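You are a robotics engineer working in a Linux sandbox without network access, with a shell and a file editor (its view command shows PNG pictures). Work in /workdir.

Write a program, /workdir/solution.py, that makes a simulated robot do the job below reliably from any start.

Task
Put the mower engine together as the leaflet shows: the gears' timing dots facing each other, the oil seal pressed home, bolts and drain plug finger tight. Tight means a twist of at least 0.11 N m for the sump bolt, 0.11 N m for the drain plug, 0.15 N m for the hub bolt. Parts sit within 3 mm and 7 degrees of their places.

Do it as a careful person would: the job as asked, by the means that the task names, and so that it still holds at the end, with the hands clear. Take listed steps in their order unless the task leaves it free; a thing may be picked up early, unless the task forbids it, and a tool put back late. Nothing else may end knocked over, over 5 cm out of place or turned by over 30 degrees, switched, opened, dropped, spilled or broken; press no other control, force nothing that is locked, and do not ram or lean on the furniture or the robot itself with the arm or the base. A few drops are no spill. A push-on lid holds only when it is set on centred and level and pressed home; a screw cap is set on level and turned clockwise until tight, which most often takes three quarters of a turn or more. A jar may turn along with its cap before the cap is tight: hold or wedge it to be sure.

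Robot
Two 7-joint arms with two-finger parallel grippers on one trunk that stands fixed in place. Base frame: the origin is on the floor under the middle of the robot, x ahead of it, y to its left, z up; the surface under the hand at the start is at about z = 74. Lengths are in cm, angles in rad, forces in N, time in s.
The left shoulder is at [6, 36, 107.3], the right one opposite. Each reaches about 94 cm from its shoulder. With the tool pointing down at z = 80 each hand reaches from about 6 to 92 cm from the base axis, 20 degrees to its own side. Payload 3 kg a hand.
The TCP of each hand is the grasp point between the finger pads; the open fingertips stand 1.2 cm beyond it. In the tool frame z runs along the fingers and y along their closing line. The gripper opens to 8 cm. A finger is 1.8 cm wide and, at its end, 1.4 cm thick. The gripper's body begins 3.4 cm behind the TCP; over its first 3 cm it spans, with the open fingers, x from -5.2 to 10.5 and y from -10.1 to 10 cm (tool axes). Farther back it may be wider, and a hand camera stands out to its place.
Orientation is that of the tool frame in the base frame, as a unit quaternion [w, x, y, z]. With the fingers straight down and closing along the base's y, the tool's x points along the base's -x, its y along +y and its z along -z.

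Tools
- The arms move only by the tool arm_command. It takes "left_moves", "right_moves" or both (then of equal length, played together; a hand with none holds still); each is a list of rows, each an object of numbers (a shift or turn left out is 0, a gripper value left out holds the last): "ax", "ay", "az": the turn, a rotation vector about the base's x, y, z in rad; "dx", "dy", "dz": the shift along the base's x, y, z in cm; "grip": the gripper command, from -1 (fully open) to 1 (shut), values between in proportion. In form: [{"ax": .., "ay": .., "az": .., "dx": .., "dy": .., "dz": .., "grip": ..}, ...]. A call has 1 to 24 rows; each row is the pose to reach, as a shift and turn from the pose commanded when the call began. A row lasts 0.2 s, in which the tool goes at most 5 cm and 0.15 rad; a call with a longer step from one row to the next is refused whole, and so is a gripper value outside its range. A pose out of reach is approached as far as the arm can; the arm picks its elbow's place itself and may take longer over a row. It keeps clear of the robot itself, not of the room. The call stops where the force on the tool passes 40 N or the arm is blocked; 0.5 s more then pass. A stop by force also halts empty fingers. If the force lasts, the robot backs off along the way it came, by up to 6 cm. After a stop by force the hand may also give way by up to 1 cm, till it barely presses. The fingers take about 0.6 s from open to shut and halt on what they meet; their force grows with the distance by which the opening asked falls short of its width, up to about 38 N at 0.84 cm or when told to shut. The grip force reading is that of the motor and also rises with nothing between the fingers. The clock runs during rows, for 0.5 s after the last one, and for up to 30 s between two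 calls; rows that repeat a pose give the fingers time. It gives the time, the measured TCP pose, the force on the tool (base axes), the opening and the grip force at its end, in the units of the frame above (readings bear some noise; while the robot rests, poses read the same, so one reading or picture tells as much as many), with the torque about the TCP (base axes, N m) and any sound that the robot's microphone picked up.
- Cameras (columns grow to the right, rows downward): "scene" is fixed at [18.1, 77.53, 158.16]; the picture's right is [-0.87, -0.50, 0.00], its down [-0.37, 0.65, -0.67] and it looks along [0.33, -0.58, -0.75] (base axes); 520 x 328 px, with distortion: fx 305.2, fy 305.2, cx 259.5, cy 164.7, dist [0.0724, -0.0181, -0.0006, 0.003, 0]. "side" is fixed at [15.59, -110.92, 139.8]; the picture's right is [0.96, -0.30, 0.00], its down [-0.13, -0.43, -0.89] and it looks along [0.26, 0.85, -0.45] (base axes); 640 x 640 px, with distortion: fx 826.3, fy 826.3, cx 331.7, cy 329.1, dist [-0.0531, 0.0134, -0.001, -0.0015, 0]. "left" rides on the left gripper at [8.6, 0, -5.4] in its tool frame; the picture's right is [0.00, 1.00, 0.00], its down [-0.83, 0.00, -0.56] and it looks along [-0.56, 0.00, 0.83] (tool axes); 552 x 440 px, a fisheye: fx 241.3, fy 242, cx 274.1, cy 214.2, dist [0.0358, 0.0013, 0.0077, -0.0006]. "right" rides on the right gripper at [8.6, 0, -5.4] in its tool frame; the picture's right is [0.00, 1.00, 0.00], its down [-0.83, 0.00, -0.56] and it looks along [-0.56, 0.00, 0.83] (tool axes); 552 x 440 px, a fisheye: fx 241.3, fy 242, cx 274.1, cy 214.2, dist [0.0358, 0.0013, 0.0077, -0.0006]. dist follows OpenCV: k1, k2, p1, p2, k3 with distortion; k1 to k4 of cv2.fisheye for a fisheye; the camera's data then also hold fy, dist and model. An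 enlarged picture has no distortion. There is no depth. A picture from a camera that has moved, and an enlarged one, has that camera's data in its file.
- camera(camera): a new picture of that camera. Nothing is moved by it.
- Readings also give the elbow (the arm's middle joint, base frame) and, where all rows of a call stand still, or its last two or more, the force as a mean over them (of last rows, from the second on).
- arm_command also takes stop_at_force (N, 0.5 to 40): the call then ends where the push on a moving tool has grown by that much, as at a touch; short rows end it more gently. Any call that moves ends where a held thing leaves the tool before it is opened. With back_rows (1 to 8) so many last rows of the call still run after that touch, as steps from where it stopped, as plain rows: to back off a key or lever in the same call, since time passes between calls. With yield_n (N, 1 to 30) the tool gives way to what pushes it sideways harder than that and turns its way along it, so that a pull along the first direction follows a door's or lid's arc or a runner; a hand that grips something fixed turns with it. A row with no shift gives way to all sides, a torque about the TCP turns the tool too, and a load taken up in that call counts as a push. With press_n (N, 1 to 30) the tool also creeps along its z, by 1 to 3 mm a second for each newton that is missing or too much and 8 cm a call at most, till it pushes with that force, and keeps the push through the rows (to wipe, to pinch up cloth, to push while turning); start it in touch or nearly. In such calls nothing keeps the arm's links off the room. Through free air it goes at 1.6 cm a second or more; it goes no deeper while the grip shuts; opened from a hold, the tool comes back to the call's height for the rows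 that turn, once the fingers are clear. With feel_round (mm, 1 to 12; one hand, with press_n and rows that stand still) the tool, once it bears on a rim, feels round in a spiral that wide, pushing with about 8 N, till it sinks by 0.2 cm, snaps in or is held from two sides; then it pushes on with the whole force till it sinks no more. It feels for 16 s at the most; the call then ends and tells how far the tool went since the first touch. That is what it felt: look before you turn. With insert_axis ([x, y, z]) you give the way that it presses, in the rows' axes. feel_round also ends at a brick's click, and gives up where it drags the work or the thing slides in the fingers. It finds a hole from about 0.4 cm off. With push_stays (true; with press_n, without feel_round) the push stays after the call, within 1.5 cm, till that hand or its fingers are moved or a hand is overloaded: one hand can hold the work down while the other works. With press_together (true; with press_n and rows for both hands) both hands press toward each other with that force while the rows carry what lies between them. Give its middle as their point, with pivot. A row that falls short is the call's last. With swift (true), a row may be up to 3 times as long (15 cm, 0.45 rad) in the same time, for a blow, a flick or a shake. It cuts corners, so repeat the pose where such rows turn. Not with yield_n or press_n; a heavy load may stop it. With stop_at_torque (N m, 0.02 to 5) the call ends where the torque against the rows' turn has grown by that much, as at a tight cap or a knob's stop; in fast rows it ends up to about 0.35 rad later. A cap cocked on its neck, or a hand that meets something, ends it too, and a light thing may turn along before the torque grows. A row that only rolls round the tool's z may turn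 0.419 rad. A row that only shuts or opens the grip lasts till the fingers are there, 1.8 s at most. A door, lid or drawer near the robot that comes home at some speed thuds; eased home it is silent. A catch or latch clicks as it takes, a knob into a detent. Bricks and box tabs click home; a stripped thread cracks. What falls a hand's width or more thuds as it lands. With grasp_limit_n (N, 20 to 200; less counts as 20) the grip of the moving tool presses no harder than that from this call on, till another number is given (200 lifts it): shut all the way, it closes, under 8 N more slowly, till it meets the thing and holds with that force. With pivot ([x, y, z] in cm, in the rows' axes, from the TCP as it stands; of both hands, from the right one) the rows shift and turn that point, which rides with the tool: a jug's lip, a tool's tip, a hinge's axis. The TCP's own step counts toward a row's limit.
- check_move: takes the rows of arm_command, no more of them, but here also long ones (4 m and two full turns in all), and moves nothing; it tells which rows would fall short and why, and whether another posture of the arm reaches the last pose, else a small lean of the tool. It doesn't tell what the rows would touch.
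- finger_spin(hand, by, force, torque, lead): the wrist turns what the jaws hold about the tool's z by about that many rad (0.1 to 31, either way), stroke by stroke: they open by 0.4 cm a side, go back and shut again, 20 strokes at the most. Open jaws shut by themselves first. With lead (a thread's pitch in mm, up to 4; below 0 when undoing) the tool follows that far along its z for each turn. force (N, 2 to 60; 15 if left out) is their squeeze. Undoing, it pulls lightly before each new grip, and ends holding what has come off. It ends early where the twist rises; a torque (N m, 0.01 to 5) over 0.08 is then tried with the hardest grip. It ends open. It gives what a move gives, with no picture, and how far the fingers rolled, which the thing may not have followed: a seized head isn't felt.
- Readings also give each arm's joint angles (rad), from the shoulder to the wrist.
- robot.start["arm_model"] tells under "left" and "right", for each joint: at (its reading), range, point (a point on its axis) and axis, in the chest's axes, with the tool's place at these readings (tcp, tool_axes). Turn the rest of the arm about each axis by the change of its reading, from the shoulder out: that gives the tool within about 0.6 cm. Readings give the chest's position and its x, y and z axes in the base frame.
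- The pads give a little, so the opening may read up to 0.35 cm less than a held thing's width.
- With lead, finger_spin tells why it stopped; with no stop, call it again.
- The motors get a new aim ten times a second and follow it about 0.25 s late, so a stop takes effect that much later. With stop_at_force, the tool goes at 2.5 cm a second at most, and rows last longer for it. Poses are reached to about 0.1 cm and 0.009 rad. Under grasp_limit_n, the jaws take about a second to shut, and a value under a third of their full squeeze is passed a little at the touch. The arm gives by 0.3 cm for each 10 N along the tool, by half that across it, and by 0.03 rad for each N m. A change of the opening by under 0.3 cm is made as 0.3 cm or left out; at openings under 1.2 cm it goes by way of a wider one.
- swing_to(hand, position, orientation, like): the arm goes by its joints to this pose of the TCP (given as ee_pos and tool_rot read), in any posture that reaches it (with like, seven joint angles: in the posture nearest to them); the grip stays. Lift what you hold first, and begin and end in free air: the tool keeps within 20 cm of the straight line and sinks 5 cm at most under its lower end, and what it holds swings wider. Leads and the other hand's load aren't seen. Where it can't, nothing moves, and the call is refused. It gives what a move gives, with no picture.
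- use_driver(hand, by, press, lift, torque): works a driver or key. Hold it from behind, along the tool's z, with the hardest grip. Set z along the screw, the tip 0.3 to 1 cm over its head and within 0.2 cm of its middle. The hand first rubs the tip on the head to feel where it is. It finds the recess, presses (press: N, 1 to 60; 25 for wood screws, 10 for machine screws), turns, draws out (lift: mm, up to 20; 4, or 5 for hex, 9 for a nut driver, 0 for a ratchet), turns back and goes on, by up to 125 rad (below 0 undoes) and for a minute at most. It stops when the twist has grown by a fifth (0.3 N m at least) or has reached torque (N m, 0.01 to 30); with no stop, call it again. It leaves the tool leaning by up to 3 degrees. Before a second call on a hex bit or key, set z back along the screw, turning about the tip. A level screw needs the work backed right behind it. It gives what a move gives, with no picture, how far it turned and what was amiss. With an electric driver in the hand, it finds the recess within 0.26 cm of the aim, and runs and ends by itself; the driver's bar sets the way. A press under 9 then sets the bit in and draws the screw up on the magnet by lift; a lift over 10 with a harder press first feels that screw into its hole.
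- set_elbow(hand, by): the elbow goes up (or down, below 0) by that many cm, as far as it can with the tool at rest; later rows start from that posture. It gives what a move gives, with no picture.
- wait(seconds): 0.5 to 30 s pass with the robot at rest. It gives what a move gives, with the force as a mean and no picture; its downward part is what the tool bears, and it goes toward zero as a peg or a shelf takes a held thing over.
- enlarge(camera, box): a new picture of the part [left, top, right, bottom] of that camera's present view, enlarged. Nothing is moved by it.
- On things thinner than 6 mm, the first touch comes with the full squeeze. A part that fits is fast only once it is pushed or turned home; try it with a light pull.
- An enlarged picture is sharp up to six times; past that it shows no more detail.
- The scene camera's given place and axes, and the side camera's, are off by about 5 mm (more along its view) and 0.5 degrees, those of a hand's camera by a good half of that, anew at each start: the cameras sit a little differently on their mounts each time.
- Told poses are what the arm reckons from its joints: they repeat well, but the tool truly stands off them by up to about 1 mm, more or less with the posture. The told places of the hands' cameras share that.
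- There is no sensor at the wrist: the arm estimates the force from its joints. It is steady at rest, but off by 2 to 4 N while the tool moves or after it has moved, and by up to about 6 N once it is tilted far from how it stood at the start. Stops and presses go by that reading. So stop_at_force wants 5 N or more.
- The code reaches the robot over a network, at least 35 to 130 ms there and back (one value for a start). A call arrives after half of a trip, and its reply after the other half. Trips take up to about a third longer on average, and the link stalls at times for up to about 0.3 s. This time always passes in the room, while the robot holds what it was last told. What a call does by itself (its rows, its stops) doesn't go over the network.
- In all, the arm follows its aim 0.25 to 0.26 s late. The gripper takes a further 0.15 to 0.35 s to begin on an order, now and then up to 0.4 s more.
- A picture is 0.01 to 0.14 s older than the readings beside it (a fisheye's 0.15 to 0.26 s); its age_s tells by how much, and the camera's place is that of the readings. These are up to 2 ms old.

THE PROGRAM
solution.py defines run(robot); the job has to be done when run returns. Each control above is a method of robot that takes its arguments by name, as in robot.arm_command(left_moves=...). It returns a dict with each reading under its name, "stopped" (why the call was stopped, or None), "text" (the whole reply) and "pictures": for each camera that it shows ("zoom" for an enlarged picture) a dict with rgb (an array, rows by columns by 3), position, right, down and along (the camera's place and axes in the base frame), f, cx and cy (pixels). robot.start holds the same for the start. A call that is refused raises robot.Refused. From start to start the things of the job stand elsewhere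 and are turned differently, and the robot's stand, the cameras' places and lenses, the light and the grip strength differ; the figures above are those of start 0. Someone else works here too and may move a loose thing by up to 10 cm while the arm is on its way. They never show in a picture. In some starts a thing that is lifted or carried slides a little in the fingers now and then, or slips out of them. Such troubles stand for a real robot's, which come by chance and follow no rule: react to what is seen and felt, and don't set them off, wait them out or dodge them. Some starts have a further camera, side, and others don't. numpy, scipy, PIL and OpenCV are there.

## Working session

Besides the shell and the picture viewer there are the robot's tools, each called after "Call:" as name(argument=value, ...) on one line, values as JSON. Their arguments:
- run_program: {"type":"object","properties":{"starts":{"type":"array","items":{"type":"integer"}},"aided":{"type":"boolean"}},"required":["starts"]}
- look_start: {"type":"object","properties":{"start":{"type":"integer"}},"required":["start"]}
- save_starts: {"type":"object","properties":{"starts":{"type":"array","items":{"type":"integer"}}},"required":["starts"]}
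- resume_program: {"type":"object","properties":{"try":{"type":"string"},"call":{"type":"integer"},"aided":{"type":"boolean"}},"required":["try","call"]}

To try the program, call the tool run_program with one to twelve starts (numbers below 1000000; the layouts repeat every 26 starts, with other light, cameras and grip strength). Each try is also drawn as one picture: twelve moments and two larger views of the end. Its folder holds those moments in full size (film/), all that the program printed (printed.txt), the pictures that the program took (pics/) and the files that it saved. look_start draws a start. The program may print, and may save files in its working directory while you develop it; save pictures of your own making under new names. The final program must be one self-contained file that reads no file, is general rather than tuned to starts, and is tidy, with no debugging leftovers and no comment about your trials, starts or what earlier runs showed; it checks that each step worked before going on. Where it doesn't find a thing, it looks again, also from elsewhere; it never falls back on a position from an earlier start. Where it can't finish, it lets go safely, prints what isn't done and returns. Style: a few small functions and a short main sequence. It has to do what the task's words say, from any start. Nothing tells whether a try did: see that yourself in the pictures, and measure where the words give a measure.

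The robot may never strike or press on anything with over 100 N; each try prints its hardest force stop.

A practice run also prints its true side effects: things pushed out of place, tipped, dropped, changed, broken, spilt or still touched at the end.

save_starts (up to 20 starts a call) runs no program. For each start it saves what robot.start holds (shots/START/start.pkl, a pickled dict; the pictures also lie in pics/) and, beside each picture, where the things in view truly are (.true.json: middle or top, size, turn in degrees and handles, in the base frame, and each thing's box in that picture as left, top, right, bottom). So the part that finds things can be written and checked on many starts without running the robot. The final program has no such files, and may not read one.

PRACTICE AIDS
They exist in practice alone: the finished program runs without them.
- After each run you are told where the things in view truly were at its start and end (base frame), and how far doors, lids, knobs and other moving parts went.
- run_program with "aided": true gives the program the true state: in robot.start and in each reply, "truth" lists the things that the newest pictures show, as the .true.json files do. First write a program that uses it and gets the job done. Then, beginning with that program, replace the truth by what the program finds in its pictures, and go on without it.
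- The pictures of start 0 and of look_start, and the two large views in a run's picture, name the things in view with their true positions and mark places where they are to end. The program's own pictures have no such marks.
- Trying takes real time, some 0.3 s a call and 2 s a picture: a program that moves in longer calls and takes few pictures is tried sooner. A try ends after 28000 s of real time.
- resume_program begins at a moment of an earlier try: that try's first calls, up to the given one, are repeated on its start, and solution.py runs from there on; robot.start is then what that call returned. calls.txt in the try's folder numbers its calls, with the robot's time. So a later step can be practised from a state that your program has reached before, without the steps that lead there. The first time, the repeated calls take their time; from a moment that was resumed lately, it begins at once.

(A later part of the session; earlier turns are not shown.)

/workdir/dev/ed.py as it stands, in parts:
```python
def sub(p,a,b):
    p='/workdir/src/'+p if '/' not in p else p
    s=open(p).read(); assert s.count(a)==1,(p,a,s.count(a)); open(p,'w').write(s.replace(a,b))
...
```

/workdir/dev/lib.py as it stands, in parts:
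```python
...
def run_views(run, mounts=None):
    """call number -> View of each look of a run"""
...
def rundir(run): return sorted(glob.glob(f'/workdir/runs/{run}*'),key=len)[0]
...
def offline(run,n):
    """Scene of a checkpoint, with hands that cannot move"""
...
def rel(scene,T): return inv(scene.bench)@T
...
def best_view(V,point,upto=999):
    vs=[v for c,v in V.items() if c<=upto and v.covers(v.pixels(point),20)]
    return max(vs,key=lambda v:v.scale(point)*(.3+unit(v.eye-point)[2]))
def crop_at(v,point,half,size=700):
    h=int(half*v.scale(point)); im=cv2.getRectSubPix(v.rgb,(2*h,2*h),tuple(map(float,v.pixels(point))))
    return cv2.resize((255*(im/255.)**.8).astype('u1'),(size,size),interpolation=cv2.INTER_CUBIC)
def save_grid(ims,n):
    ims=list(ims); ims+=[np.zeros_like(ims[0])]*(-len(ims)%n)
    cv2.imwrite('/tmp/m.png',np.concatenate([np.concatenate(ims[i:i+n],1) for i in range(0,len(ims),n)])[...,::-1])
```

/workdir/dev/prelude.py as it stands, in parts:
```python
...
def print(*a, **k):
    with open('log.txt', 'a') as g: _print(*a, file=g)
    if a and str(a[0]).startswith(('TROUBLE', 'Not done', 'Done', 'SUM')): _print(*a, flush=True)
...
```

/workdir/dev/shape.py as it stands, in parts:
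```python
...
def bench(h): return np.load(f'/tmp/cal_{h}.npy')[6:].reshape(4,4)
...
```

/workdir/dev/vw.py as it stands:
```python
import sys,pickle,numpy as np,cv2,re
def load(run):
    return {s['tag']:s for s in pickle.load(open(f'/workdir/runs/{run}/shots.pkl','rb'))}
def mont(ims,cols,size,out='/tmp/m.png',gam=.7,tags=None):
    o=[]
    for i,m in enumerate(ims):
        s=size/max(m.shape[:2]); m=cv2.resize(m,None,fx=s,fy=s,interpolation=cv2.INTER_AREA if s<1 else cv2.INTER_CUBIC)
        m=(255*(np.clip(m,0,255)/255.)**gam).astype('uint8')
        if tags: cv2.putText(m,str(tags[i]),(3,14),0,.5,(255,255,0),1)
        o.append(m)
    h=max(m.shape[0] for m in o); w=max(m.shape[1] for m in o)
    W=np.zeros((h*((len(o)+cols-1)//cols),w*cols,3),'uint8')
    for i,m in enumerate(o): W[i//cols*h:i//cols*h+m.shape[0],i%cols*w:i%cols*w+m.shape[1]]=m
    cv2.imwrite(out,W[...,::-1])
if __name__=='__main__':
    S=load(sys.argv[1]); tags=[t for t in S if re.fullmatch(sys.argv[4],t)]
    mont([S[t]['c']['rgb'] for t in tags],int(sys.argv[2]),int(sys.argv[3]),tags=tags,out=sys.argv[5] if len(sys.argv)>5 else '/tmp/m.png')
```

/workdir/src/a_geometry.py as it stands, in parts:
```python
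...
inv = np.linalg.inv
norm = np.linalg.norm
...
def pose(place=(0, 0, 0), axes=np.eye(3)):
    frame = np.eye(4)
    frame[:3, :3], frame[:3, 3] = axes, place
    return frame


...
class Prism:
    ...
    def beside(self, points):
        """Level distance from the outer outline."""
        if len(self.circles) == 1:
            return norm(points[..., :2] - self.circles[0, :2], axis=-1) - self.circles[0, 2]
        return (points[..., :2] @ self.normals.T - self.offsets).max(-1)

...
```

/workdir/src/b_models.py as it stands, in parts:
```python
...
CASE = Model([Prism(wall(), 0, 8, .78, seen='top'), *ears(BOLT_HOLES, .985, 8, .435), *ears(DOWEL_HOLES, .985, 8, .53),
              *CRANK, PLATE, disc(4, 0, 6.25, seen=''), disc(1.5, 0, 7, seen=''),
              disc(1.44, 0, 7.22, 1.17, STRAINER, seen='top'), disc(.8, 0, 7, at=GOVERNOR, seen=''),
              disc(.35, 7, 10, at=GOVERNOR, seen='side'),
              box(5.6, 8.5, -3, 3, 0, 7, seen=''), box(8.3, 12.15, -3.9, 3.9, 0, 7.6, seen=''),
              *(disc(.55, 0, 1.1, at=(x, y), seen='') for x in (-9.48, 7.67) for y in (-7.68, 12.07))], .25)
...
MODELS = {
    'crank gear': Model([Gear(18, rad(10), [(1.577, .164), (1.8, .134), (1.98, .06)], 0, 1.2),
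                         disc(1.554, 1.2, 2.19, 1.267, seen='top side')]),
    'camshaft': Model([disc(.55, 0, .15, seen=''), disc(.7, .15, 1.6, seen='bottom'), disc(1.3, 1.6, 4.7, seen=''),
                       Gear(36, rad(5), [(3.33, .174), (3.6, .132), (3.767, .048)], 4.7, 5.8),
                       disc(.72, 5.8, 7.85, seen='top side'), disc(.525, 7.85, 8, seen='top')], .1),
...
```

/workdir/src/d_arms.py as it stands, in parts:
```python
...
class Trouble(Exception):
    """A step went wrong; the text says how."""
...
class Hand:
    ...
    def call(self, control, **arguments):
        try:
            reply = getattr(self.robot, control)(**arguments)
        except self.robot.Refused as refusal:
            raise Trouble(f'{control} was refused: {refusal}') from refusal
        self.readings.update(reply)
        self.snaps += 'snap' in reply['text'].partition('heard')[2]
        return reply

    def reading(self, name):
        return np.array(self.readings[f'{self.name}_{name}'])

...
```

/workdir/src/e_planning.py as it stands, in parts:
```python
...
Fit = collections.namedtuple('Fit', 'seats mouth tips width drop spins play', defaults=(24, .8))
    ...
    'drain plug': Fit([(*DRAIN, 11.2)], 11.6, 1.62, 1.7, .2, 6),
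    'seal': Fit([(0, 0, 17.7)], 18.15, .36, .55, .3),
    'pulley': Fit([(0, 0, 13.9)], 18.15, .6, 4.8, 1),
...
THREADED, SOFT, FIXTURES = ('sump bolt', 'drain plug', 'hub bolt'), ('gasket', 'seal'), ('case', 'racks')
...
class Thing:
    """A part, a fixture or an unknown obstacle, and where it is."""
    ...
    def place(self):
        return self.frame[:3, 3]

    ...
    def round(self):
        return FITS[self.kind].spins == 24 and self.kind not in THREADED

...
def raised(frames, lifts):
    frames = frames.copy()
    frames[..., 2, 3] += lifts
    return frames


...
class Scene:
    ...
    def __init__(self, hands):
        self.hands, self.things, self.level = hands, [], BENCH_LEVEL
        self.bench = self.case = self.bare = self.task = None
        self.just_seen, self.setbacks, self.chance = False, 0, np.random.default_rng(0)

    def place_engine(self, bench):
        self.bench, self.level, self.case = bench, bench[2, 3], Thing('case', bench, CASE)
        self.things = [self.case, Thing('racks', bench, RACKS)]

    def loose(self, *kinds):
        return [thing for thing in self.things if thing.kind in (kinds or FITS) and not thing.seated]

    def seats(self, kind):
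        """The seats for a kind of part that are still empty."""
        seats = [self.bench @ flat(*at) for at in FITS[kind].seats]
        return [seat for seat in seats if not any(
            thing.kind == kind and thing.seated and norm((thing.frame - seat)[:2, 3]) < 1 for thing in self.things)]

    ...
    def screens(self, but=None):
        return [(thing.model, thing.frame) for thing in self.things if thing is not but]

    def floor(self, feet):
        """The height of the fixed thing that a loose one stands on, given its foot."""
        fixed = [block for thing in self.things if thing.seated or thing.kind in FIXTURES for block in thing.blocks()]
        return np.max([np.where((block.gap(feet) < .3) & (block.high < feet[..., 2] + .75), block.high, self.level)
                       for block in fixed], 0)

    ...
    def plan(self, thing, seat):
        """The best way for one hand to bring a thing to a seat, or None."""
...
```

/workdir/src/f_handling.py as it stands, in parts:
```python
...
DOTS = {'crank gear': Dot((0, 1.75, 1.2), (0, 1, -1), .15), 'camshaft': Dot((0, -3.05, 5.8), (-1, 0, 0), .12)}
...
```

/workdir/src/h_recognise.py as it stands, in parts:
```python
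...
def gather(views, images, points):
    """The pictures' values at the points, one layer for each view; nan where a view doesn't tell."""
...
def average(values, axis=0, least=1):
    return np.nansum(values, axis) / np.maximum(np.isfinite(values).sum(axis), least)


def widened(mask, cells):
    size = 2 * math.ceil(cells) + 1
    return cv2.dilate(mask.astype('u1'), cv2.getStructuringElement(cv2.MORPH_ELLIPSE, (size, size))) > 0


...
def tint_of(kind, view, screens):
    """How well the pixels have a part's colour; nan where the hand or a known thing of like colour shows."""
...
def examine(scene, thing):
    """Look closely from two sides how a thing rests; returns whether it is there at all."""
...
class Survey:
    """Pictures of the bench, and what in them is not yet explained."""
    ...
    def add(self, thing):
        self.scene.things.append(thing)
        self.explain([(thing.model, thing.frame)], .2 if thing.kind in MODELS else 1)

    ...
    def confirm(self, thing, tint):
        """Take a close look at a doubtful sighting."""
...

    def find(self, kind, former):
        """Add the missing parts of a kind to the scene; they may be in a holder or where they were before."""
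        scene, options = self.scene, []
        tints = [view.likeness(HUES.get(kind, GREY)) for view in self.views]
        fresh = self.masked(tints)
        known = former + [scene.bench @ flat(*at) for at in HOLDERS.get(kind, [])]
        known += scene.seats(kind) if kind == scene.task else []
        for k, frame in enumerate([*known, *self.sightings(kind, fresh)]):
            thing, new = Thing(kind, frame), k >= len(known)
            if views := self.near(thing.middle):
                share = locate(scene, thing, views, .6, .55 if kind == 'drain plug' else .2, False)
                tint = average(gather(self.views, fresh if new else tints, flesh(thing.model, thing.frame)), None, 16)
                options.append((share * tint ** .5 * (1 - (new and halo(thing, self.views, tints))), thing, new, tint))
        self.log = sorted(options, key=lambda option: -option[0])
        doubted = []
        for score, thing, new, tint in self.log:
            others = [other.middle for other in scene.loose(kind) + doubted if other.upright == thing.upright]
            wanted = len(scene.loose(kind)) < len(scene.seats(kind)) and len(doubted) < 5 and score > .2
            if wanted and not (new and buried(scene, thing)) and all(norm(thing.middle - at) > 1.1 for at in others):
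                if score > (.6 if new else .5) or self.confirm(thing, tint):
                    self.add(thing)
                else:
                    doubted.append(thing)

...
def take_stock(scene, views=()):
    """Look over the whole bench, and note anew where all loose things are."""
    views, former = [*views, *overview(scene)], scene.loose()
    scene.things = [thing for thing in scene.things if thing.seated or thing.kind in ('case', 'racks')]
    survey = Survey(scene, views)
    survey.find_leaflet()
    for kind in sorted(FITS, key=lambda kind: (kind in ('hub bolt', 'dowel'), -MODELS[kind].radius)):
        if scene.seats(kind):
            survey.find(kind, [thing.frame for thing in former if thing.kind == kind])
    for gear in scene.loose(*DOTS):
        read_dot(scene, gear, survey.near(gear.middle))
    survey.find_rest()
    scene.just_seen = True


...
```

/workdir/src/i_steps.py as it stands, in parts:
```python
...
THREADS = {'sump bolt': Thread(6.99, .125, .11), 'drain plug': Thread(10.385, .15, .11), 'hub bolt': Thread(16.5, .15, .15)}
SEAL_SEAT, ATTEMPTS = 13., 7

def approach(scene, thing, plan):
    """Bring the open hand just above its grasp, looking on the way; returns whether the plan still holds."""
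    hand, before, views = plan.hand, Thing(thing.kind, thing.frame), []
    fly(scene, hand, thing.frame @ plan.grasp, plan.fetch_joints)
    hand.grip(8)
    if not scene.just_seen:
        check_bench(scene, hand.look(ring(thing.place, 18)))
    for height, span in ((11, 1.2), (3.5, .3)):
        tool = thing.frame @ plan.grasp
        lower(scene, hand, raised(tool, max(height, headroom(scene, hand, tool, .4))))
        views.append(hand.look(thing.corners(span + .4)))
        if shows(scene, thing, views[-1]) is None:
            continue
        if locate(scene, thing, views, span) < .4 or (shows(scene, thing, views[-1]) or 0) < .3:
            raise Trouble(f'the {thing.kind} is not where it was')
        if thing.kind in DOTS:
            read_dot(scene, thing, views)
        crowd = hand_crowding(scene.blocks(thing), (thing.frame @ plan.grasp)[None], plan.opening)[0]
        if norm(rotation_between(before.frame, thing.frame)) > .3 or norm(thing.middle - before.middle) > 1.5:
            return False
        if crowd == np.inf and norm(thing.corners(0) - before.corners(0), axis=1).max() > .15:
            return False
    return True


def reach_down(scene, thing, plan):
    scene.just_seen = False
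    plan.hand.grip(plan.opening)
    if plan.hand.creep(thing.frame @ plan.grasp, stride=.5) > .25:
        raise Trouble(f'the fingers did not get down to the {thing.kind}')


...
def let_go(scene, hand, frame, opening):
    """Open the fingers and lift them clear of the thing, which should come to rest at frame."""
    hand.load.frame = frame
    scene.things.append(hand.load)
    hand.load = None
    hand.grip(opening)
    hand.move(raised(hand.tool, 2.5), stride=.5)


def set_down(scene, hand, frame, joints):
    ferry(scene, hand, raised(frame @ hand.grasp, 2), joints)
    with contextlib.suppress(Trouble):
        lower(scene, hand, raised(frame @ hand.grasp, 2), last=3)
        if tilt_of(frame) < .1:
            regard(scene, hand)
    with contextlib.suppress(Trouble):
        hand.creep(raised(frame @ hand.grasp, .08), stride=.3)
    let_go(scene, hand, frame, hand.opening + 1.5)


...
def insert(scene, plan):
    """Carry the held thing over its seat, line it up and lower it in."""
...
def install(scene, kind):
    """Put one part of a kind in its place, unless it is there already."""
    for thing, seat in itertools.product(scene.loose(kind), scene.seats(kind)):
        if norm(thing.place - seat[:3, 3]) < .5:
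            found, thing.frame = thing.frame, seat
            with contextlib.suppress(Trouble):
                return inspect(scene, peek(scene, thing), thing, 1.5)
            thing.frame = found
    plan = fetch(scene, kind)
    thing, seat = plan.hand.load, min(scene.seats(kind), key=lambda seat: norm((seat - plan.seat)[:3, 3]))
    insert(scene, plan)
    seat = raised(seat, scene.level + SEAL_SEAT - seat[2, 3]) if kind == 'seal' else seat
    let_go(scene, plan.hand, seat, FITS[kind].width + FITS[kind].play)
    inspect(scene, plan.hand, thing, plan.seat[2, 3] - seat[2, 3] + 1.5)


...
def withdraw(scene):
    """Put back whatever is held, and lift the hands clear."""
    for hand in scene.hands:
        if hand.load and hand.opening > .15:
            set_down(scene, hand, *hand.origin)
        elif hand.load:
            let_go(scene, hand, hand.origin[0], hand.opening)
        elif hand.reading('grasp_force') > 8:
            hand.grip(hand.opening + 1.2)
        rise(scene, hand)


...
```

```bash
cd /workdir; ls -t dev | head -40 | tr '\n' ' '; echo; cat dev/lib.py; cat dev/tid; cat dev/r; ls runs 2>/dev/null | tail -3; ls | head -30
```

```text
_m.py tid t_id.py dry.py t12.py lib.py prelude.py src_044 t11.py t10.py t9.py t8.py t7.py t_hunt.py hunt.py dm.py d1.py t_loc.py t_reg.py tq z2.py z1.py ov chain.py full.py diag.py ed.py lg NOTES.md y2.py svy.py r fits.py log.sh y1.py x6.py q6.py x7.py q5.py q4.py 
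"""dev: load all src modules into one namespace + drawing helpers"""
import sys,glob,pickle,re,time
sys.path.insert(0,'/workdir/dev')
for f in sorted(glob.glob('/workdir/src/[a-y]_*.py')):
    exec(compile(open(f).read(),f,'exec'),globals())
from vw import load,mont
np.set_printoptions(precision=3,suppress=True,linewidth=170)
def qpose(s): q=s['q']; return pose(s['p'],Rotation.from_quat([q[1],q[2],q[3],q[0]]).as_matrix())
def overlay(view,items,screens=(),crop=None,size=None):
    im=view.rgb.copy()
    allp=[]
    k=1 if crop is None else 2
    im=cv2.resize(im,None,fx=k,fy=k,interpolation=cv2.INTER_CUBIC)
    for model,T in items:
        P,n=view.model_edges(model,T,screens)
        if not len(P): continue
        px=view.pixels(P); off,ok=view.match(px,n,max(2,.05*view.scale(T[:3,3]))); allp.append(px)
        for u,o,f in zip(px,off,ok):
            u=(u+.5)*k-.5
            cv2.circle(im,(int(u[0]*16),int(u[1]*16)),12,(0,255,0) if f and abs(o)<max(1,.025*view.scale(T[:3,3])) else (255,0,255),-1,cv2.LINE_AA,4)
    if crop is not None and allp:
        p=np.concatenate(allp)*k; c=(p.min(0)+p.max(0))/2; h=(p.max(0)-p.min(0)).max()/2*crop+10
        im=cv2.getRectSubPix(im,(int(2*h),int(2*h)),tuple(map(float,c)))
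    return im
def show(T): return f'{T[:3,3]} yaw {np.degrees(heading(T[:3,0])):.2f} axis {T[:3,2]}'
import json
def truths(n):
    T={}
    for f in glob.glob(f'/workdir/shots/{n}/pics/*.true.json'):
        d=json.load(open(f))
        for t in (d if isinstance(d,list) else d['things']): T[(t['name'],tuple(t['centre']))]=t
    return list(T.values())
def true_bench(n):
    g=[t for t in truths(n) if 'gasket' in t['name']][0]['centre']; return flat(g[0]-8.1,g[1]+26.6,74)
def start(n): return pickle.load(open(f'/workdir/shots/{n}/start.pkl','rb'))
import os
def run_views(run, mounts=None):
    """call number -> View of each look of a run"""
    d=rundir(run); logs=[]
    with open(d+'/views.pkl','rb') as f:
        while True:
            try: logs.append(pickle.load(f))
            except EOFError: break
    pics=[(p,json.load(open(p[:-4]+'.json'))) for p in sorted(glob.glob(d+'/pics/*.png'),key=lambda p:int(p.split('/')[-1].split('_')[0])) if re.search('zoom|left|right',p.split('/')[-1])]
    out={}
    for l in logs[::-1]:
        while pics:
            p,j=pics.pop()
            if np.allclose(j['position'],l['lens']['position'],atol=.02) and abs(j['f']-l['lens']['f'])<.5: break
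        else: raise KeyError(l['call'])
        v=View({**l['lens'],'rgb':np.ascontiguousarray(cv2.imread(p)[...,::-1])},l['mount'],[(Model(HAND_BODY+fingers(l['opening'])),l['tool'])])
        v.tool,v.hand,v.call=l['tool'],l['hand'],l['call']; out[l['call']]=v
    return dict(sorted(out.items()))
def state(run,n): return pickle.load(open(rundir(run)+f'/state_{n:04d}.pkl','rb'))
def survey_run(n): return sorted(glob.glob(f'/workdir/runs/03[4-9]_start{n}'))[-1].split('/')[-1]
def rundir(run): return sorted(glob.glob(f'/workdir/runs/{run}*'),key=len)[0]
class _FakeRobot:
    Refused=RuntimeError
    def __init__(s,start): s.start=start
def offline(run,n):
    """Scene of a checkpoint, with hands that cannot move"""
    st=state(run,n); start=pickle.load(open(rundir(run)+'/start.pkl','rb')); r=_FakeRobot(start); readings=dict(start)
    hands=[Hand(r,k,readings) for k in ('left','right')]
    for h,m in zip(hands,st['mounts']): h.mount=m
    scene=Scene(hands); scene.place_engine(st['bench']); scene.bare=st.get('bare')
    for kind,frame,seated,prisms in st['things'][2:]:
        t=Thing(kind,frame,LEAFLET if kind=='leaflet' else prisms and Model([Prism(*p,seen='') for p in prisms])); t.seated=seated; scene.things.append(t)
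    return scene
def rel(scene,T): return inv(scene.bench)@T
def plan_map(scene,centre=(0,0),half=45,size=700,mark=None):
    """top view of the blocks in the bench frame, x up, y left"""
    im=np.full((size,size,3),40,'u1'); k=size/2/half; B=inv(scene.bench)
    px=lambda P:np.c_[size/2-(P[:,1]-centre[1])*k,size/2-(P[:,0]-centre[0])*k].round().astype('i4')
    bl=sorted(((b,t) for t in scene.things for b in t.blocks()),key=lambda p:p[0].high)
    for b,t in bl:
        P=hull(b.circles,24); P=carry(B,np.c_[P,np.zeros(len(P))]); h=b.high-scene.level
        c=(255,80,80) if t is mark else (200,0,200) if t.kind=='obstacle' else tuple([int(min(255,90+h*9))]*3)
        (cv2.polylines(im,[px(P)],True,c,2) if b.wall else cv2.fillPoly(im,[px(P)],c))
    for t in scene.things:
        if not t.seated and t.kind not in('case','racks'):
            cv2.putText(im,t.kind if t.kind!='obstacle' else f'{t.model.height:.1f}',tuple(map(int,px(carry(B,[carry(t.frame,(*t.model.prisms[0].middle,0))]))[0])),0,.4,(255,255,0),1)
    return im
def best_view(V,point,upto=999):
    vs=[v for c,v in V.items() if c<=upto and v.covers(v.pixels(point),20)]
    return max(vs,key=lambda v:v.scale(point)*(.3+unit(v.eye-point)[2]))
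def crop_at(v,point,half,size=700):
    h=int(half*v.scale(point)); im=cv2.getRectSubPix(v.rgb,(2*h,2*h),tuple(map(float,v.pixels(point))))
    return cv2.resize((255*(im/255.)**.8).astype('u1'),(size,size),interpolation=cv2.INTER_CUBIC)
def save_grid(ims,n):
    ims=list(ims); ims+=[np.zeros_like(ims[0])]*(-len(ims)%n)
    cv2.imwrite('/tmp/m.png',np.concatenate([np.concatenate(ims[i:i+n],1) for i in range(0,len(ims),n)])[...,::-1])
#!/bin/bash
cd /workdir; (dev/r dev/t_id.py ${1:-all} 1,3,4 > /tmp/a.txt 2>&1 & dev/r dev/t_id.py ${1:-all} 6,7,8 > /tmp/b.txt 2>&1; wait); cat /tmp/a.txt /tmp/b.txt
echo "from lib import *
save_grid(pickle.load(open('/tmp/ims_1.pkl','rb'))+pickle.load(open('/tmp/ims_6.pkl','rb')) or [np.zeros((9,9,3),'u1')],6)" > dev/_m.py; dev/r dev/_m.py
#!/bin/sh
PYTHONPATH=$PYTHONPATH:/workdir/dev exec python3 "$@"
044_start6
044_start7
044_start8
dev
pics
runs
shots
solution.py
src
start0
```

```bash
cd /workdir; cat dev/t_id.py; cat dev/svy.py; cat dev/dry.py; grep -h OVERVIEW runs/044*/log.txt; ls runs | tail -30 | tr '\n' ' '
```

```text
from lib import *
want=sys.argv[1].split(',') if len(sys.argv)>1 and sys.argv[1]!='all' else None
ims=[]; rng=np.random.default_rng(0)
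for s in [int(a) for a in sys.argv[2].split(',')]:
    run=f'044_start{s}'; V=run_views(run); states=sorted(int(p[-8:-4]) for p in glob.glob(rundir(run)+'/state_*'))
    for d in pickle.load(open(rundir(run)+'/drops.pkl','rb')):
        if not(d['calls'] and d['truth']) or want and d['kind'] not in want: continue
        kind=d['kind']; scene=offline(run,min(n for n in states if n>=d['calls'][-1])); scene.things.pop()
        scene.things=[t for t in scene.things if t.kind!='obstacle']
        vs=[V[c] for c in d['calls']]; c=np.array(d['truth']['centre'])
        vs=max(itertools.combinations(vs,2),key=lambda p:min(20,norm(p[0].eye-p[1].eye))) if len(vs)>1 else vs
        t0=time.time(); t=Thing(kind,pose(c+rng.normal(0,.6,3)-MODELS[kind].height/2*Z))
        score=identify(scene,t,vs); m=t.middle
        tl=np.degrees(tilt_of(t.frame)); sym=kind in REVERSIBLE
        err=min(abs(tl-d['truth']['tilt']),abs(180-tl-d['truth']['tilt']) if sym else 99)
        bad=err>6 or norm(m-c)>(.45 if kind not in('gasket','camshaft') else 3.2)
        r=scene.rating
        print('BAD' if bad else 'ok ',s,kind,f'base {norm(vs[0].eye-vs[-1].eye):.0f} score {score:.2f} share {r[0]:.2f} tint {r[1]:.2f} halo {r[2]:.2f} mis {r[3]:.2f} bur {int(buried(scene,t))} tilt {tl:.0f}/{d["truth"]["tilt"]} err {norm(m-c):.2f} {time.time()-t0:.0f}s',flush=True)
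        if bad or score<.5:
            for v in vs:
                im=overlay(v,[(t.model,t.frame)],scene.screens()); im=cv2.resize(im,(300,300),interpolation=cv2.INTER_AREA); cv2.putText(im,f'{s} {kind}',(3,14),0,.5,(255,255,0),1); ims.append(im)
pickle.dump(ims,open(f'/tmp/ims_{sys.argv[2][0]}.pkl','wb'))
"""survey test data: calibrated views + truths"""
from lib import *
NAMES={'crank gear':'crank gear','camshaft':'camshaft','governor gear':'governor gear','governor spool':'spool','oil strainer':'strainer','thrust washer':'washer','dowel pin':'dowel','sump gasket':'gasket','sump cover':'cover','drive pulley':'pulley','drive hub':'hub','oil seal':'seal','sump bolt':'sump bolt','hub bolt':'hub bolt','drain plug':'drain plug'}
def run_truths(run):
    T={}
    with open(rundir(run)+'/truth.pkl','rb') as f:
        while True:
            try:
                for t in pickle.load(f)[1]: T[(t['name'],tuple(t['centre']))]=t
            except EOFError: return list(T.values())
def survey_data(n):
    p=f'/tmp/svy_{survey_run(n)}.pkl'; vs=list(run_views(survey_run(n)).values())
    if not os.path.exists(p):
        B=spot_case(vs[:2])[0]; mounts={}; Ts=[]
        for h in ('left','right'):
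            views=[v for v in vs[2:11] if v.hand==h and 'model' not in v.lens and v.tool[2,3]<104]; whole=[v for v in vs[:2] if v.hand==h][0]
            for v in views: v.set_mount(np.zeros(6))
            T=fit_mount(views,B); tool=shifted(whole.tool,whole.told[:3,3]-carry(whole.tool,CAMERA_PLACE))
            for _ in range(5):
                views[0].mount[:3]-=pad_offset(View(whole.lens,views[0].mount),tool,8.)@whole.told[:3,:3]
                T,sh=refine(CASE,views,T,(.2,.2,.2,0,0,.005,0,0,0,.005,.005,.005),.2)
            mounts[h]=views[0].mount; Ts.append(T); print(n,h,round(sh,2),T[:3,3]-true_bench(n)[:3,3])
        pickle.dump((flat(*np.mean(Ts,0)[:3,3],heading(np.mean(Ts,0)[:3,0])),mounts),open(p,'wb'))
    B,mounts=pickle.load(open(p,'rb'))
    for v in vs: v.set_mount(mounts[v.hand])
    r=type('R',(),{'start':start(n)}); hands=[Hand(r,h,dict(r.start)) for h in ('left','right')]
    sc=Scene(hands); sc.place_engine(B); sc.cal=[v for v in vs[2:11] if 'model' not in v.lens and v.tool[2,3]<104]
    return sc,vs[-8:],run_truths(survey_run(n))
DONE=(0,2,4,5,9,11,12)
"""offline dry run of the planning: actions teleport"""
from lib import *
def first_stocks():
    runs={}
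    for p in sorted(glob.glob('/workdir/runs/0*_start*')):
        m=re.match(r'(\d+)_start(\d+)$',p.split('/')[-1])
        if m and int(m[1])>=34 and glob.glob(p+'/state_*') and os.path.exists(p+'/start.pkl'):
            n=min(int(q[-8:-4]) for q in glob.glob(p+'/state_*'))
            if n<140 and state(p.split('/')[-1],n)['extra'].get('after')=='stock': runs[int(m[2])]=(p.split('/')[-1],n)
    return runs
def seat_it(scene,t,seat):
    t.frame,t.seated=seat,True
    if t.kind=='seal': t.frame=raised(t.frame,-4.7)
    if t.kind in THREADED: t.frame=raised(t.frame,THREADS[t.kind].home+scene.level-t.place[2])
def upto(run,n,stop):
    scene=offline(run,n)
    for kind in FITS:
        if kind==stop: break
        for t,seat in zip(scene.loose(kind),scene.seats(kind)): seat_it(scene,t,seat)
    return scene
def settle(scene,t,frame):
    t.frame=frame; m=t.middle; tilt=t.model.settled(tilt_of(frame)) if t.model.radius<5 else 0
    if abs(tilt-tilt_of(frame))>.05:
        t.frame=flat(0,0,scene.floor(t.foot),heading(frame[:3,2]))@t.model.tipped(tilt); t.frame=shifted(t.frame,(m-t.middle)*(1,1,0))
def dry(scene,kind,things=None,most=8):
    out=[]
    for _ in range(most):
        ts,seats=things or scene.loose(kind),scene.seats(kind)
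        if not ts: return out+['MISSING'],False
        options=[(plan,t) for t in ts for seat in seats if (plan:=scene.plan(t,seat))]
        if options:
            plan,t=min(options,key=lambda o:o[0].cost)
            if plan.cost>6: out.append(f'cost {plan.cost:.1f}')
            seat_it(scene,t,min(seats,key=lambda seat:norm((seat-plan.seat)[:3,3]))); return out,True
        for t,plan,action in ways_out(scene,ts):
            if plan: break
        else: return out+[f'NONE {rel(scene,ts[0].frame)[:3,3].round(1)}'],False
        if action is nudge:
            w=unit((plan.seat-t.frame)[:3,3]); out.append(f'nudge {plan.cost:.1f} {w[:2].round(1)} o{plan.opening}'); f=shifted(t.frame,3.2*w); t.frame=f; settle(scene,t,raised(f,scene.floor(t.foot)-t.foot[2]))
        else:
            out.append(f'{"shift" if t.kind==kind else "shift "+t.kind} {plan.cost:.1f} {np.degrees(tilt_of(t.frame)):.0f}>{np.degrees(tilt_of(plan.seat)):.0f}'); settle(scene,t,plan.seat)
    return out+['ENDLESS'],False
if __name__=='__main__':
    runs=first_stocks()
    for s in [int(a) for a in sys.argv[1].split(',')]:
        if s not in runs: continue
        scene=offline(*runs[s]); res=[]; t0=time.time()
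        for kind in FITS:
            while scene.seats(kind):
                out,ok=dry(scene,kind)
                if out: res.append(f'{kind}: '+', '.join(out))
                if not ok:
                    t=(scene.loose(kind) or [None])[0]
                    if t is None: t=Thing(kind,scene.seats(kind)[0]); scene.things.append(t)
                    seat_it(scene,t,scene.seats(kind)[0])
        print(s,res,f'{time.time()-t0:.0f}s',flush=True)
OVERVIEW 283 301
OVERVIEW 643 661
OVERVIEW 249 267
OVERVIEW 606 624
OVERVIEW 241 258
OVERVIEW 560 577
OVERVIEW 268 287
OVERVIEW 631 649
OVERVIEW 275 293
OVERVIEW 407 425
OVERVIEW 621 639
OVERVIEW 251 268
OVERVIEW 319 337
OVERVIEW 423 441
035_start8 036_start2 036_start4 036_start9 037_start4 037_start9 038_start0 038_start12 038_start5 038_start9 039_start0 039_start12 039_start5 039_start9 040_start0 040_start12 040_start5 040_start9 041_start0 042_start9 043_start0 043_start12 043_start5 043_start9 044_start1 044_start3 044_start4 044_start6 044_start7 044_start8 
```

```bash
cd /workdir; cat > /tmp/e.py <<'EOF'
import sys; sys.path.insert(0,'/workdir/dev')
from ed import *
H,D,E,I,F='src/h_recognise.py','src/d_arms.py','src/e_planning.py','src/i_steps.py','src/f_handling.py'
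sub(H,'''    def find(self, kind, former):
''','''    def leads(self, kind):
        """Points where a lost part may be: patches of its colour, of about its size and near its trail."""
        scene, model, spots = self.scene, MODELS[kind], self.spots
        tints, size = [tint_of(kind, view, scene.screens()) for view in self.views], max(model.radius, model.height / 2)
        heights = scene.floor(spots + 15 * Z) - scene.level + np.linspace(.2, min(1.5 * size, 5), 5)[:, None, None]
        points = spots + heights[..., None] * Z
        tinted = (average(gather(self.views, tints, points), least=2) > .45) & (self.top.beside(spots) < 0)
        patches = cv2.connectedComponents(widened(tinted.any(0), size / 2).astype('u1'))[1]
        area, found = 5 * min(size, 4) * model.radius, [(1.5, np.r_[scene.trail[:2], scene.floor(scene.trail) + size / 2])]
        for patch in range(1, patches.max() + 1):
            cells = tinted & (patches == patch)
            found.append((abs(math.log(cells.any(0).sum() / area)) / 2, points[cells].mean(0)))
        return [point for _, point in sorted(found, key=lambda lead: lead[0] + norm((lead[1] - scene.trail)[:2]) / 15)]

    def hunt(self, kind):
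        """Follow the leads to a lost part, till it is found."""
        for point in self.leads(kind)[:5]:
            thing = Thing(kind, pose(point - MODELS[kind].height / 2 * Z))
            if len(self.scene.loose(kind)) < len(self.scene.seats(kind)) and examine(self.scene, thing):
                self.add(thing)

    def find(self, kind, former):
''')
sub(H,'''                if score > (.6 if new else .5) or self.confirm(thing, tint):
''','''                if examine(scene, thing) if new and kind == scene.task else score > .5 + .1 * new or self.confirm(thing, tint):
''')
sub(H,"thing.kind in ('case', 'racks')]","thing.kind in FIXTURES]")
sub(H,'''key=lambda kind: (kind in ('hub bolt', 'dowel'), -MODELS[kind].radius)):''','''key=lambda kind: (kind == scene.task, kind in ('hub bolt', 'dowel'), -MODELS[kind].radius)):''')
sub(H,'''    for gear in scene.loose(*DOTS):
''','''    if scene.task and len(scene.loose(scene.task)) < len(scene.seats(scene.task)):
        survey.hunt(scene.task)
    for gear in scene.loose(*DOTS):
''')
sub(E,"self.bench = self.case = self.bare = self.task = None","self.bench = self.case = self.bare = self.task = self.trail = None")
sub(E,"self.bench, self.level, self.case = bench, bench[2, 3], Thing('case', bench, CASE)","self.bench, self.level, self.case, self.trail = bench, bench[2, 3], Thing('case', bench, CASE), bench[:3, 3]")
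sub(E,"Fit([(0, 0, 17.7)], 18.15, .36, .55, .3)","Fit([(0, 0, 13)], 18.15, .36, .55, 5)")
sub(I,"SEAL_SEAT, ATTEMPTS = 13., 7","ATTEMPTS = 7")
sub(I,"    seat = raised(seat, scene.level + SEAL_SEAT - seat[2, 3]) if kind == 'seal' else seat\n","")
sub(I,"        if norm(thing.place - seat[:3, 3]) < .5:\n","        if thing.upright and norm((thing.place - seat[:3, 3]) * (2, 2, 1)) < .8:\n")
sub(D,'''        self.snaps += 'snap' in reply['text'].partition('heard')[2]
''','''        self.snaps += 'snap' in reply['text'].partition('heard')[2]
        if self.load and 'left the tool' in str(reply.get('stopped')):
            self.aim, self.origin = self.tool, None
            raise Trouble(f'the {self.load.kind} slipped out')
''')
sub(I,'''        if hand.load and hand.opening > .15:
            set_down(scene, hand, *hand.origin)
        elif hand.load:
            let_go(scene, hand, hand.origin[0], hand.opening)
''','''        if hand.load and hand.origin and hand.opening > .15:
            set_down(scene, hand, *hand.origin)
        elif hand.load:
            let_go(scene, hand, hand.tool @ inv(hand.grasp), min(hand.opening, hand.span) + 1)
''')
sub(I,"    hand.load.frame = frame\n","    hand.load.frame, scene.trail = frame, frame[:3, 3]\n")
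sub(I,"    scene.just_seen = False\n    plan.hand.grip","    scene.just_seen = False\n    plan.hand.grip")
sub(I,"    hand, before, views = plan.hand, Thing(thing.kind, thing.frame), []\n","    hand, before, views, scene.trail = plan.hand, Thing(thing.kind, thing.frame), [], thing.middle\n")
sub(I,"min(hand.opening, hand.span) + 1","hand.opening + 1")
EOF
python3 /tmp/e.py; grep -h -B3 -A3 "left the tool" runs/043*/log.txt | cut -c1-330 | head -40
cat > dev/t_lead.py <<'EOF'
from lib import *
for s in [int(a) for a in sys.argv[1].split(',')]:
    run=f'044_start{s}'; V=run_views(run); drops=pickle.load(open(rundir(run)+'/drops.pkl','rb')); done=0
    for m in re.finditer(r'OVERVIEW (\d+) (\d+)',open(rundir(run)+'/log.txt').read()):
        n0,n1=int(m[1]),int(m[2]); vs=[v for c,v in V.items() if n0<c<=n1]
        for d in drops:
            if not(d['calls'] and d['truth']) or not done<d['calls'][-1]<=n0: continue
            scene=offline(run,n1); c=np.array(d['truth']['centre']); kind=d['kind']
            scene.things=[t for t in scene.things if t.kind!='obstacle' or (t.place[:2].any() and norm(t.place-c)>.1)]
            scene.trail=d['at']; t0=time.time(); sv=Survey(scene,vs); L=sv.leads(kind); e=[norm(p-c) for p in L]; k=int(np.argmin(e))
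            good=next((j for j,x in enumerate(e) if x<(2 if MODELS[kind].radius<3 else 5)),None)
            print('BAD' if good is None or good>2 else 'ok ',s,kind,'at',rel(scene,pose(c))[:3,3].round(1),'tilt',d['truth']['tilt'],f'away {norm((c-d["at"])[:2]):.0f}','n',len(L),'rank',good,f'err {e[k if good is None else good]:.1f} {time.time()-t0:.0f}s',flush=True)
        done=n0
EOF
(dev/r dev/t_lead.py 1,3,4 > /tmp/a.txt 2>&1 & dev/r dev/t_lead.py 6,7,8 > /tmp/b.txt 2>&1; wait); cat /tmp/a.txt /tmp/b.txt
```

```text
   376 t620 arm_c r 2x[0.0, 0.0, 0.0, 0.0, 0.0, 0.0] g0.0 {'grasp_limit_n': 20} -> [14.76, -25.93, 2.01] side -83 tilt 39.9 F[0.2, 2.9, 1.1] M[-0.27, 0.23, -0.22] o0.72 g27.2
>> insert 376 t620 right cost 6.3 w0.87
   377 t623 arm_c r 8x[0.0, 0.0, 5.28, 0.0, 0.0, 0.0]  -> [14.67, -25.89, 7.26] side -83 tilt 39.9 F[0.1, 0.2, -0.8] M[-0.16, 0.16, -0.28] o0.72 g27.1
   378 t624 swing r   -> [14.49, -18.74, 10.99] side -84 tilt 40.9 F[0.4, 2.1, -0.1] M[-0.37, 0.23, -0.25] o0.31 g0.2 dq 0.01 q [0.583, 0.737, -0.127, 1.611, -0.644, 1.157, -0.836] stopped (right hand): the held thing left the tool; the commanded pose is now the measured one
Trouble: the gasket slipped out.
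>> withdraw 378 t624
>> set_down 378 t624   
--
   297 t490 arm_c l 8x[0.0, 0.0, 5.87, 0.0, 0.0, 0.0]  -> [-17.6, -22.71, 8.54] side -165 tilt 0.1 F[-0.8, 0.2, -1.3] M[-0.1, -0.13, 0.0] o0.88 g44.3
   298 t491 swing l   -> [-12.25, -16.93, 16.46] side 177 tilt 0.2 F[-0.8, 1.2, -0.7] M[-0.15, -0.17, -0.07] o0.88 g43.7 dq 0.01 q [0.827, 0.56, 0.016, 1.712, -0.009, 0.869, 0.792]
   299 t493 swing l   -> [-7.89, -10.38, 18.53] side 159 tilt 0.3 F[-1.0, 0.3, 0.0] M[-0.11, -0.15, 0.02] o0.88 g43.8 dq 0.01 q [0.71, 0.489, 0.016, 1.77, -0.009, 0.888, 0.368]
   300 t494 swing l   -> [-5.16, -5.12, 21.61] side 146 tilt 0.1 F[0.5, 1.1, -1.1] M[-0.14, 0.03, -0.04] o0.0 g34.0 dq 0.12 q [0.604, 0.41, 0.038, 1.81, -0.023, 0.92, 0.051] heard: thud, thud stopped (left hand): the held thing left the tool; the commanded pose is now the measured one
Trouble: the dowel slipped out.
>> withdraw 300 t494
   301 t495 arm_c l 2x[0.0, 0.0, 0.0, 0.0, 0.0, 0.0] g0.0  -> [-5.23, -5.33, 21.56] side 146 tilt 0.1 F[0.4, 0.7, -1.1] M[-0.14, 0.03, -0.07] o0.0 g33.7
ok  1 crank gear at [-8.5 19.7  1.1] tilt 0 away 4 n 15 rank 0 err 0.4 1s
ok  1 camshaft at [ 2.9 22.1  2.8] tilt 55 away 1 n 30 rank 0 err 1.1 1s
ok  1 governor gear at [3.1 4.3 4.2] tilt 90 away 8 n 5 rank 0 err 1.4 1s
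BAD 1 washer at [ -3.2 -16.5   0.1] tilt 0 away 1 n 36 rank 6 err 1.3 1s
ok  1 spool at [21.1 48.2  0.7] tilt 180 away 15 n 10 rank 1 err 0.2 1s
BAD 1 dowel at [ 6.7 -2.7  7.7] tilt 90 away 2 n 16 rank 4 err 1.9 2s
ok  1 dowel at [-5.8 18.2  0.5] tilt 90 away 9 n 16 rank 2 err 0.6 1s
ok  1 gasket at [  4.2 -10.9   5.3] tilt 28 away 8 n 5 rank 0 err 3.0 1s
ok  1 sump bolt at [-10.9  47.5   0.7] tilt 83 away 18 n 16 rank 1 err 1.3 1s
ok  1 sump bolt at [ 21.6 -38.3   0.7] tilt 83 away 2 n 16 rank 0 err 1.7 1s
ok  1 pulley at [28.2 42.6  0.9] tilt 0 away 3 n 14 rank 0 err 1.0 1s
ok  1 hub at [15.6 15.6  1.6] tilt 180 away 7 n 5 rank 0 err 0.7 1s
ok  3 crank gear at [13.3 16.6  1.1] tilt 0 away 18 n 17 rank 1 err 0.5 1s
BAD 3 camshaft at [30.9 27.5  3.6] tilt 146 away 27 n 23 rank 4 err 1.2 1s
ok  3 washer at [-6.5 23.6  0.1] tilt 0 away 4 n 31 rank 0 err 1.1 1s
ok  3 dowel at [-6.6 23.6  0.5] tilt 90 away 7 n 15 rank 1 err 0.5 1s
BAD 3 dowel at [-3.4  6.9  2.9] tilt 90 away 5 n 15 rank None err 8.5 1s
ok  3 gasket at [  5.1 -13.8   4.6] tilt 24 away 7 n 4 rank 0 err 1.3 1s
BAD 3 sump bolt at [19.3 11.6  0.7] tilt 83 away 23 n 14 rank 8 err 1.5 1s
ok  3 seal at [ 3.9 42.6  0.4] tilt 0 away 2 n 11 rank 0 err 1.0 1s
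ok  3 pulley at [14.1  9.   0.9] tilt 0 away 1 n 11 rank 2 err 1.4 1s
ok  4 crank gear at [18.6 51.   1.1] tilt 0 away 3 n 16 rank 0 err 0.5 1s
ok  4 governor gear at [-6.2 16.2  1.1] tilt 0 away 0 n 3 rank 0 err 0.4 1s
ok  4 washer at [25.2 17.5  1.6] tilt 55 away 10 n 33 rank 0 err 1.1 1s
ok  4 dowel at [-11.   21.    0.5] tilt 90 away 3 n 15 rank 0 err 0.5 1s
ok  4 dowel at [15.5 14.   0.5] tilt 90 away 0 n 15 rank 2 err 0.5 1s
ok  4 gasket at [  0.5 -12.2   5.1] tilt 29 away 12 n 4 rank 1 err 4.2 1s
ok  4 seal at [ 9.9 40.4  0.4] tilt 0 away 2 n 15 rank 0 err 1.0 1s
BAD 4 hub at [18.4 25.2  2.1] tilt 68 away 30 n 4 rank 3 err 0.6 1s
ok  6 crank gear at [-4.2 12.2  1.7] tilt 180 away 11 n 26 rank 0 err 0.4 1s
ok  6 governor gear at [-3.   5.8  4.1] tilt 27 away 6 n 3 rank 0 err 0.5 2s
ok  6 washer at [-11.8   9.8   0.5] tilt 170 away 10 n 24 rank 1 err 1.1 2s
ok  6 spool at [ 5.4 10.9  1.3] tilt 0 away 5 n 16 rank 0 err 0.4 1s
ok  6 dowel at [-9.8 18.7  1.2] tilt 0 away 0 n 13 rank 0 err 0.4 2s
ok  6 gasket at [  3.2 -10.9   5.4] tilt 26 away 8 n 3 rank 0 err 2.9 1s
BAD 6 sump bolt at [ -4.6 -18.1   0.7] tilt 84 away 17 n 14 rank None err 4.2 1s
BAD 6 seal at [  4.6 -14.4   0.4] tilt 180 away 1 n 16 rank 3 err 1.4 1s
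BAD 7 crank gear at [-7.5 64.7  2. ] tilt 90 away 24 n 13 rank None err 21.8 1s
BAD 7 camshaft at [12.3 46.2  2.8] tilt 55 away 25 n 28 rank 4 err 1.0 1s
ok  7 washer at [-5.5 62.4  0.1] tilt 180 away 14 n 29 rank 1 err 1.5 1s
ok  7 dowel at [-2.9 14.9  0.5] tilt 90 away 6 n 14 rank 0 err 0.5 1s
ok  7 gasket at [  4.7 -11.8   5.2] tilt 25 away 7 n 3 rank 0 err 1.6 1s
ok  7 sump bolt at [-18.6   5.1   0.6] tilt 82 away 10 n 16 rank 0 err 2.0 1s
ok  7 pulley at [12.7 10.6  0.9] tilt 0 away 0 n 14 rank 0 err 0.9 1s
ok  7 hub at [0.7 7.  5.5] tilt 118 away 4 n 3 rank 0 err 0.3 1s
ok  8 crank gear at [27.8 39.2  2.1] tilt 90 away 5 n 14 rank 0 err 0.6 1s
ok  8 camshaft at [-6.6 44.3  2.9] tilt 55 away 8 n 26 rank 0 err 0.4 1s
BAD 8 strainer at [20.9  9.4  1.1] tilt 90 away 22 n 33 rank 22 err 0.2 1s
```

```bash
cd /workdir; cat > dev/t13.py <<'EOF'
from lib import *
ims=[]
for s,kind in ((1,'washer'),(8,'strainer'),(3,'sump bolt'),(1,'dowel'),(6,'sump bolt')):
    run=f'044_start{s}'; V=run_views(run); drops=pickle.load(open(rundir(run)+'/drops.pkl','rb'))
    d=[d for d in drops if d['kind']==kind and d['truth']][0]
    m=[m for m in re.finditer(r'OVERVIEW (\d+) (\d+)',open(rundir(run)+'/log.txt').read()) if int(m[1])>=d['calls'][-1]][0]
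    n0,n1=int(m[1]),int(m[2]); vs=[v for c,v in V.items() if n0<c<=n1]
    scene=offline(run,n1); c=np.array(d['truth']['centre'])
    scene.things=[t for t in scene.things if t.kind!='obstacle' or (t.place[:2].any() and norm(t.place-c)>.1)]
    scene.trail=d['at']; sv=Survey(scene,vs); L=sv.leads(kind)
    for p in [c,*L[:6]]:
        try: im=crop_at(best_view({v.call:v for v in vs},p),p,5,200)
        except ValueError: im=np.zeros((200,200,3),'u1')
        cv2.circle(im,(100,100),3,(255,0,255),1); cv2.putText(im,f'{kind} {rel(scene,pose(p))[:3,3].round().astype(int)}',(2,12),0,.4,(255,255,0),1); ims.append(im)
save_grid(ims,7)
EOF
dev/r dev/t13.py && echo ok
```

```text
Traceback (most recent call last):
  File "/workdir/dev/t13.py", line 6, in <module>
    m=[m for m in re.finditer(r'OVERVIEW (\d+) (\d+)',open(rundir(run)+'/log.txt').read()) if int(m[1])>=d['calls'][-1]][0]
                                                                                                         ~~~~~~~~~~^^^^
IndexError: list index out of range
```

```bash
cd /workdir; sed -i "s/if d\['kind'\]==kind and d\['truth'\]\]\[0\]/if d['kind']==kind and d['truth'] and d['calls']][0]/" dev/t13.py; dev/r dev/t13.py && echo ok
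```

```text
ok
```

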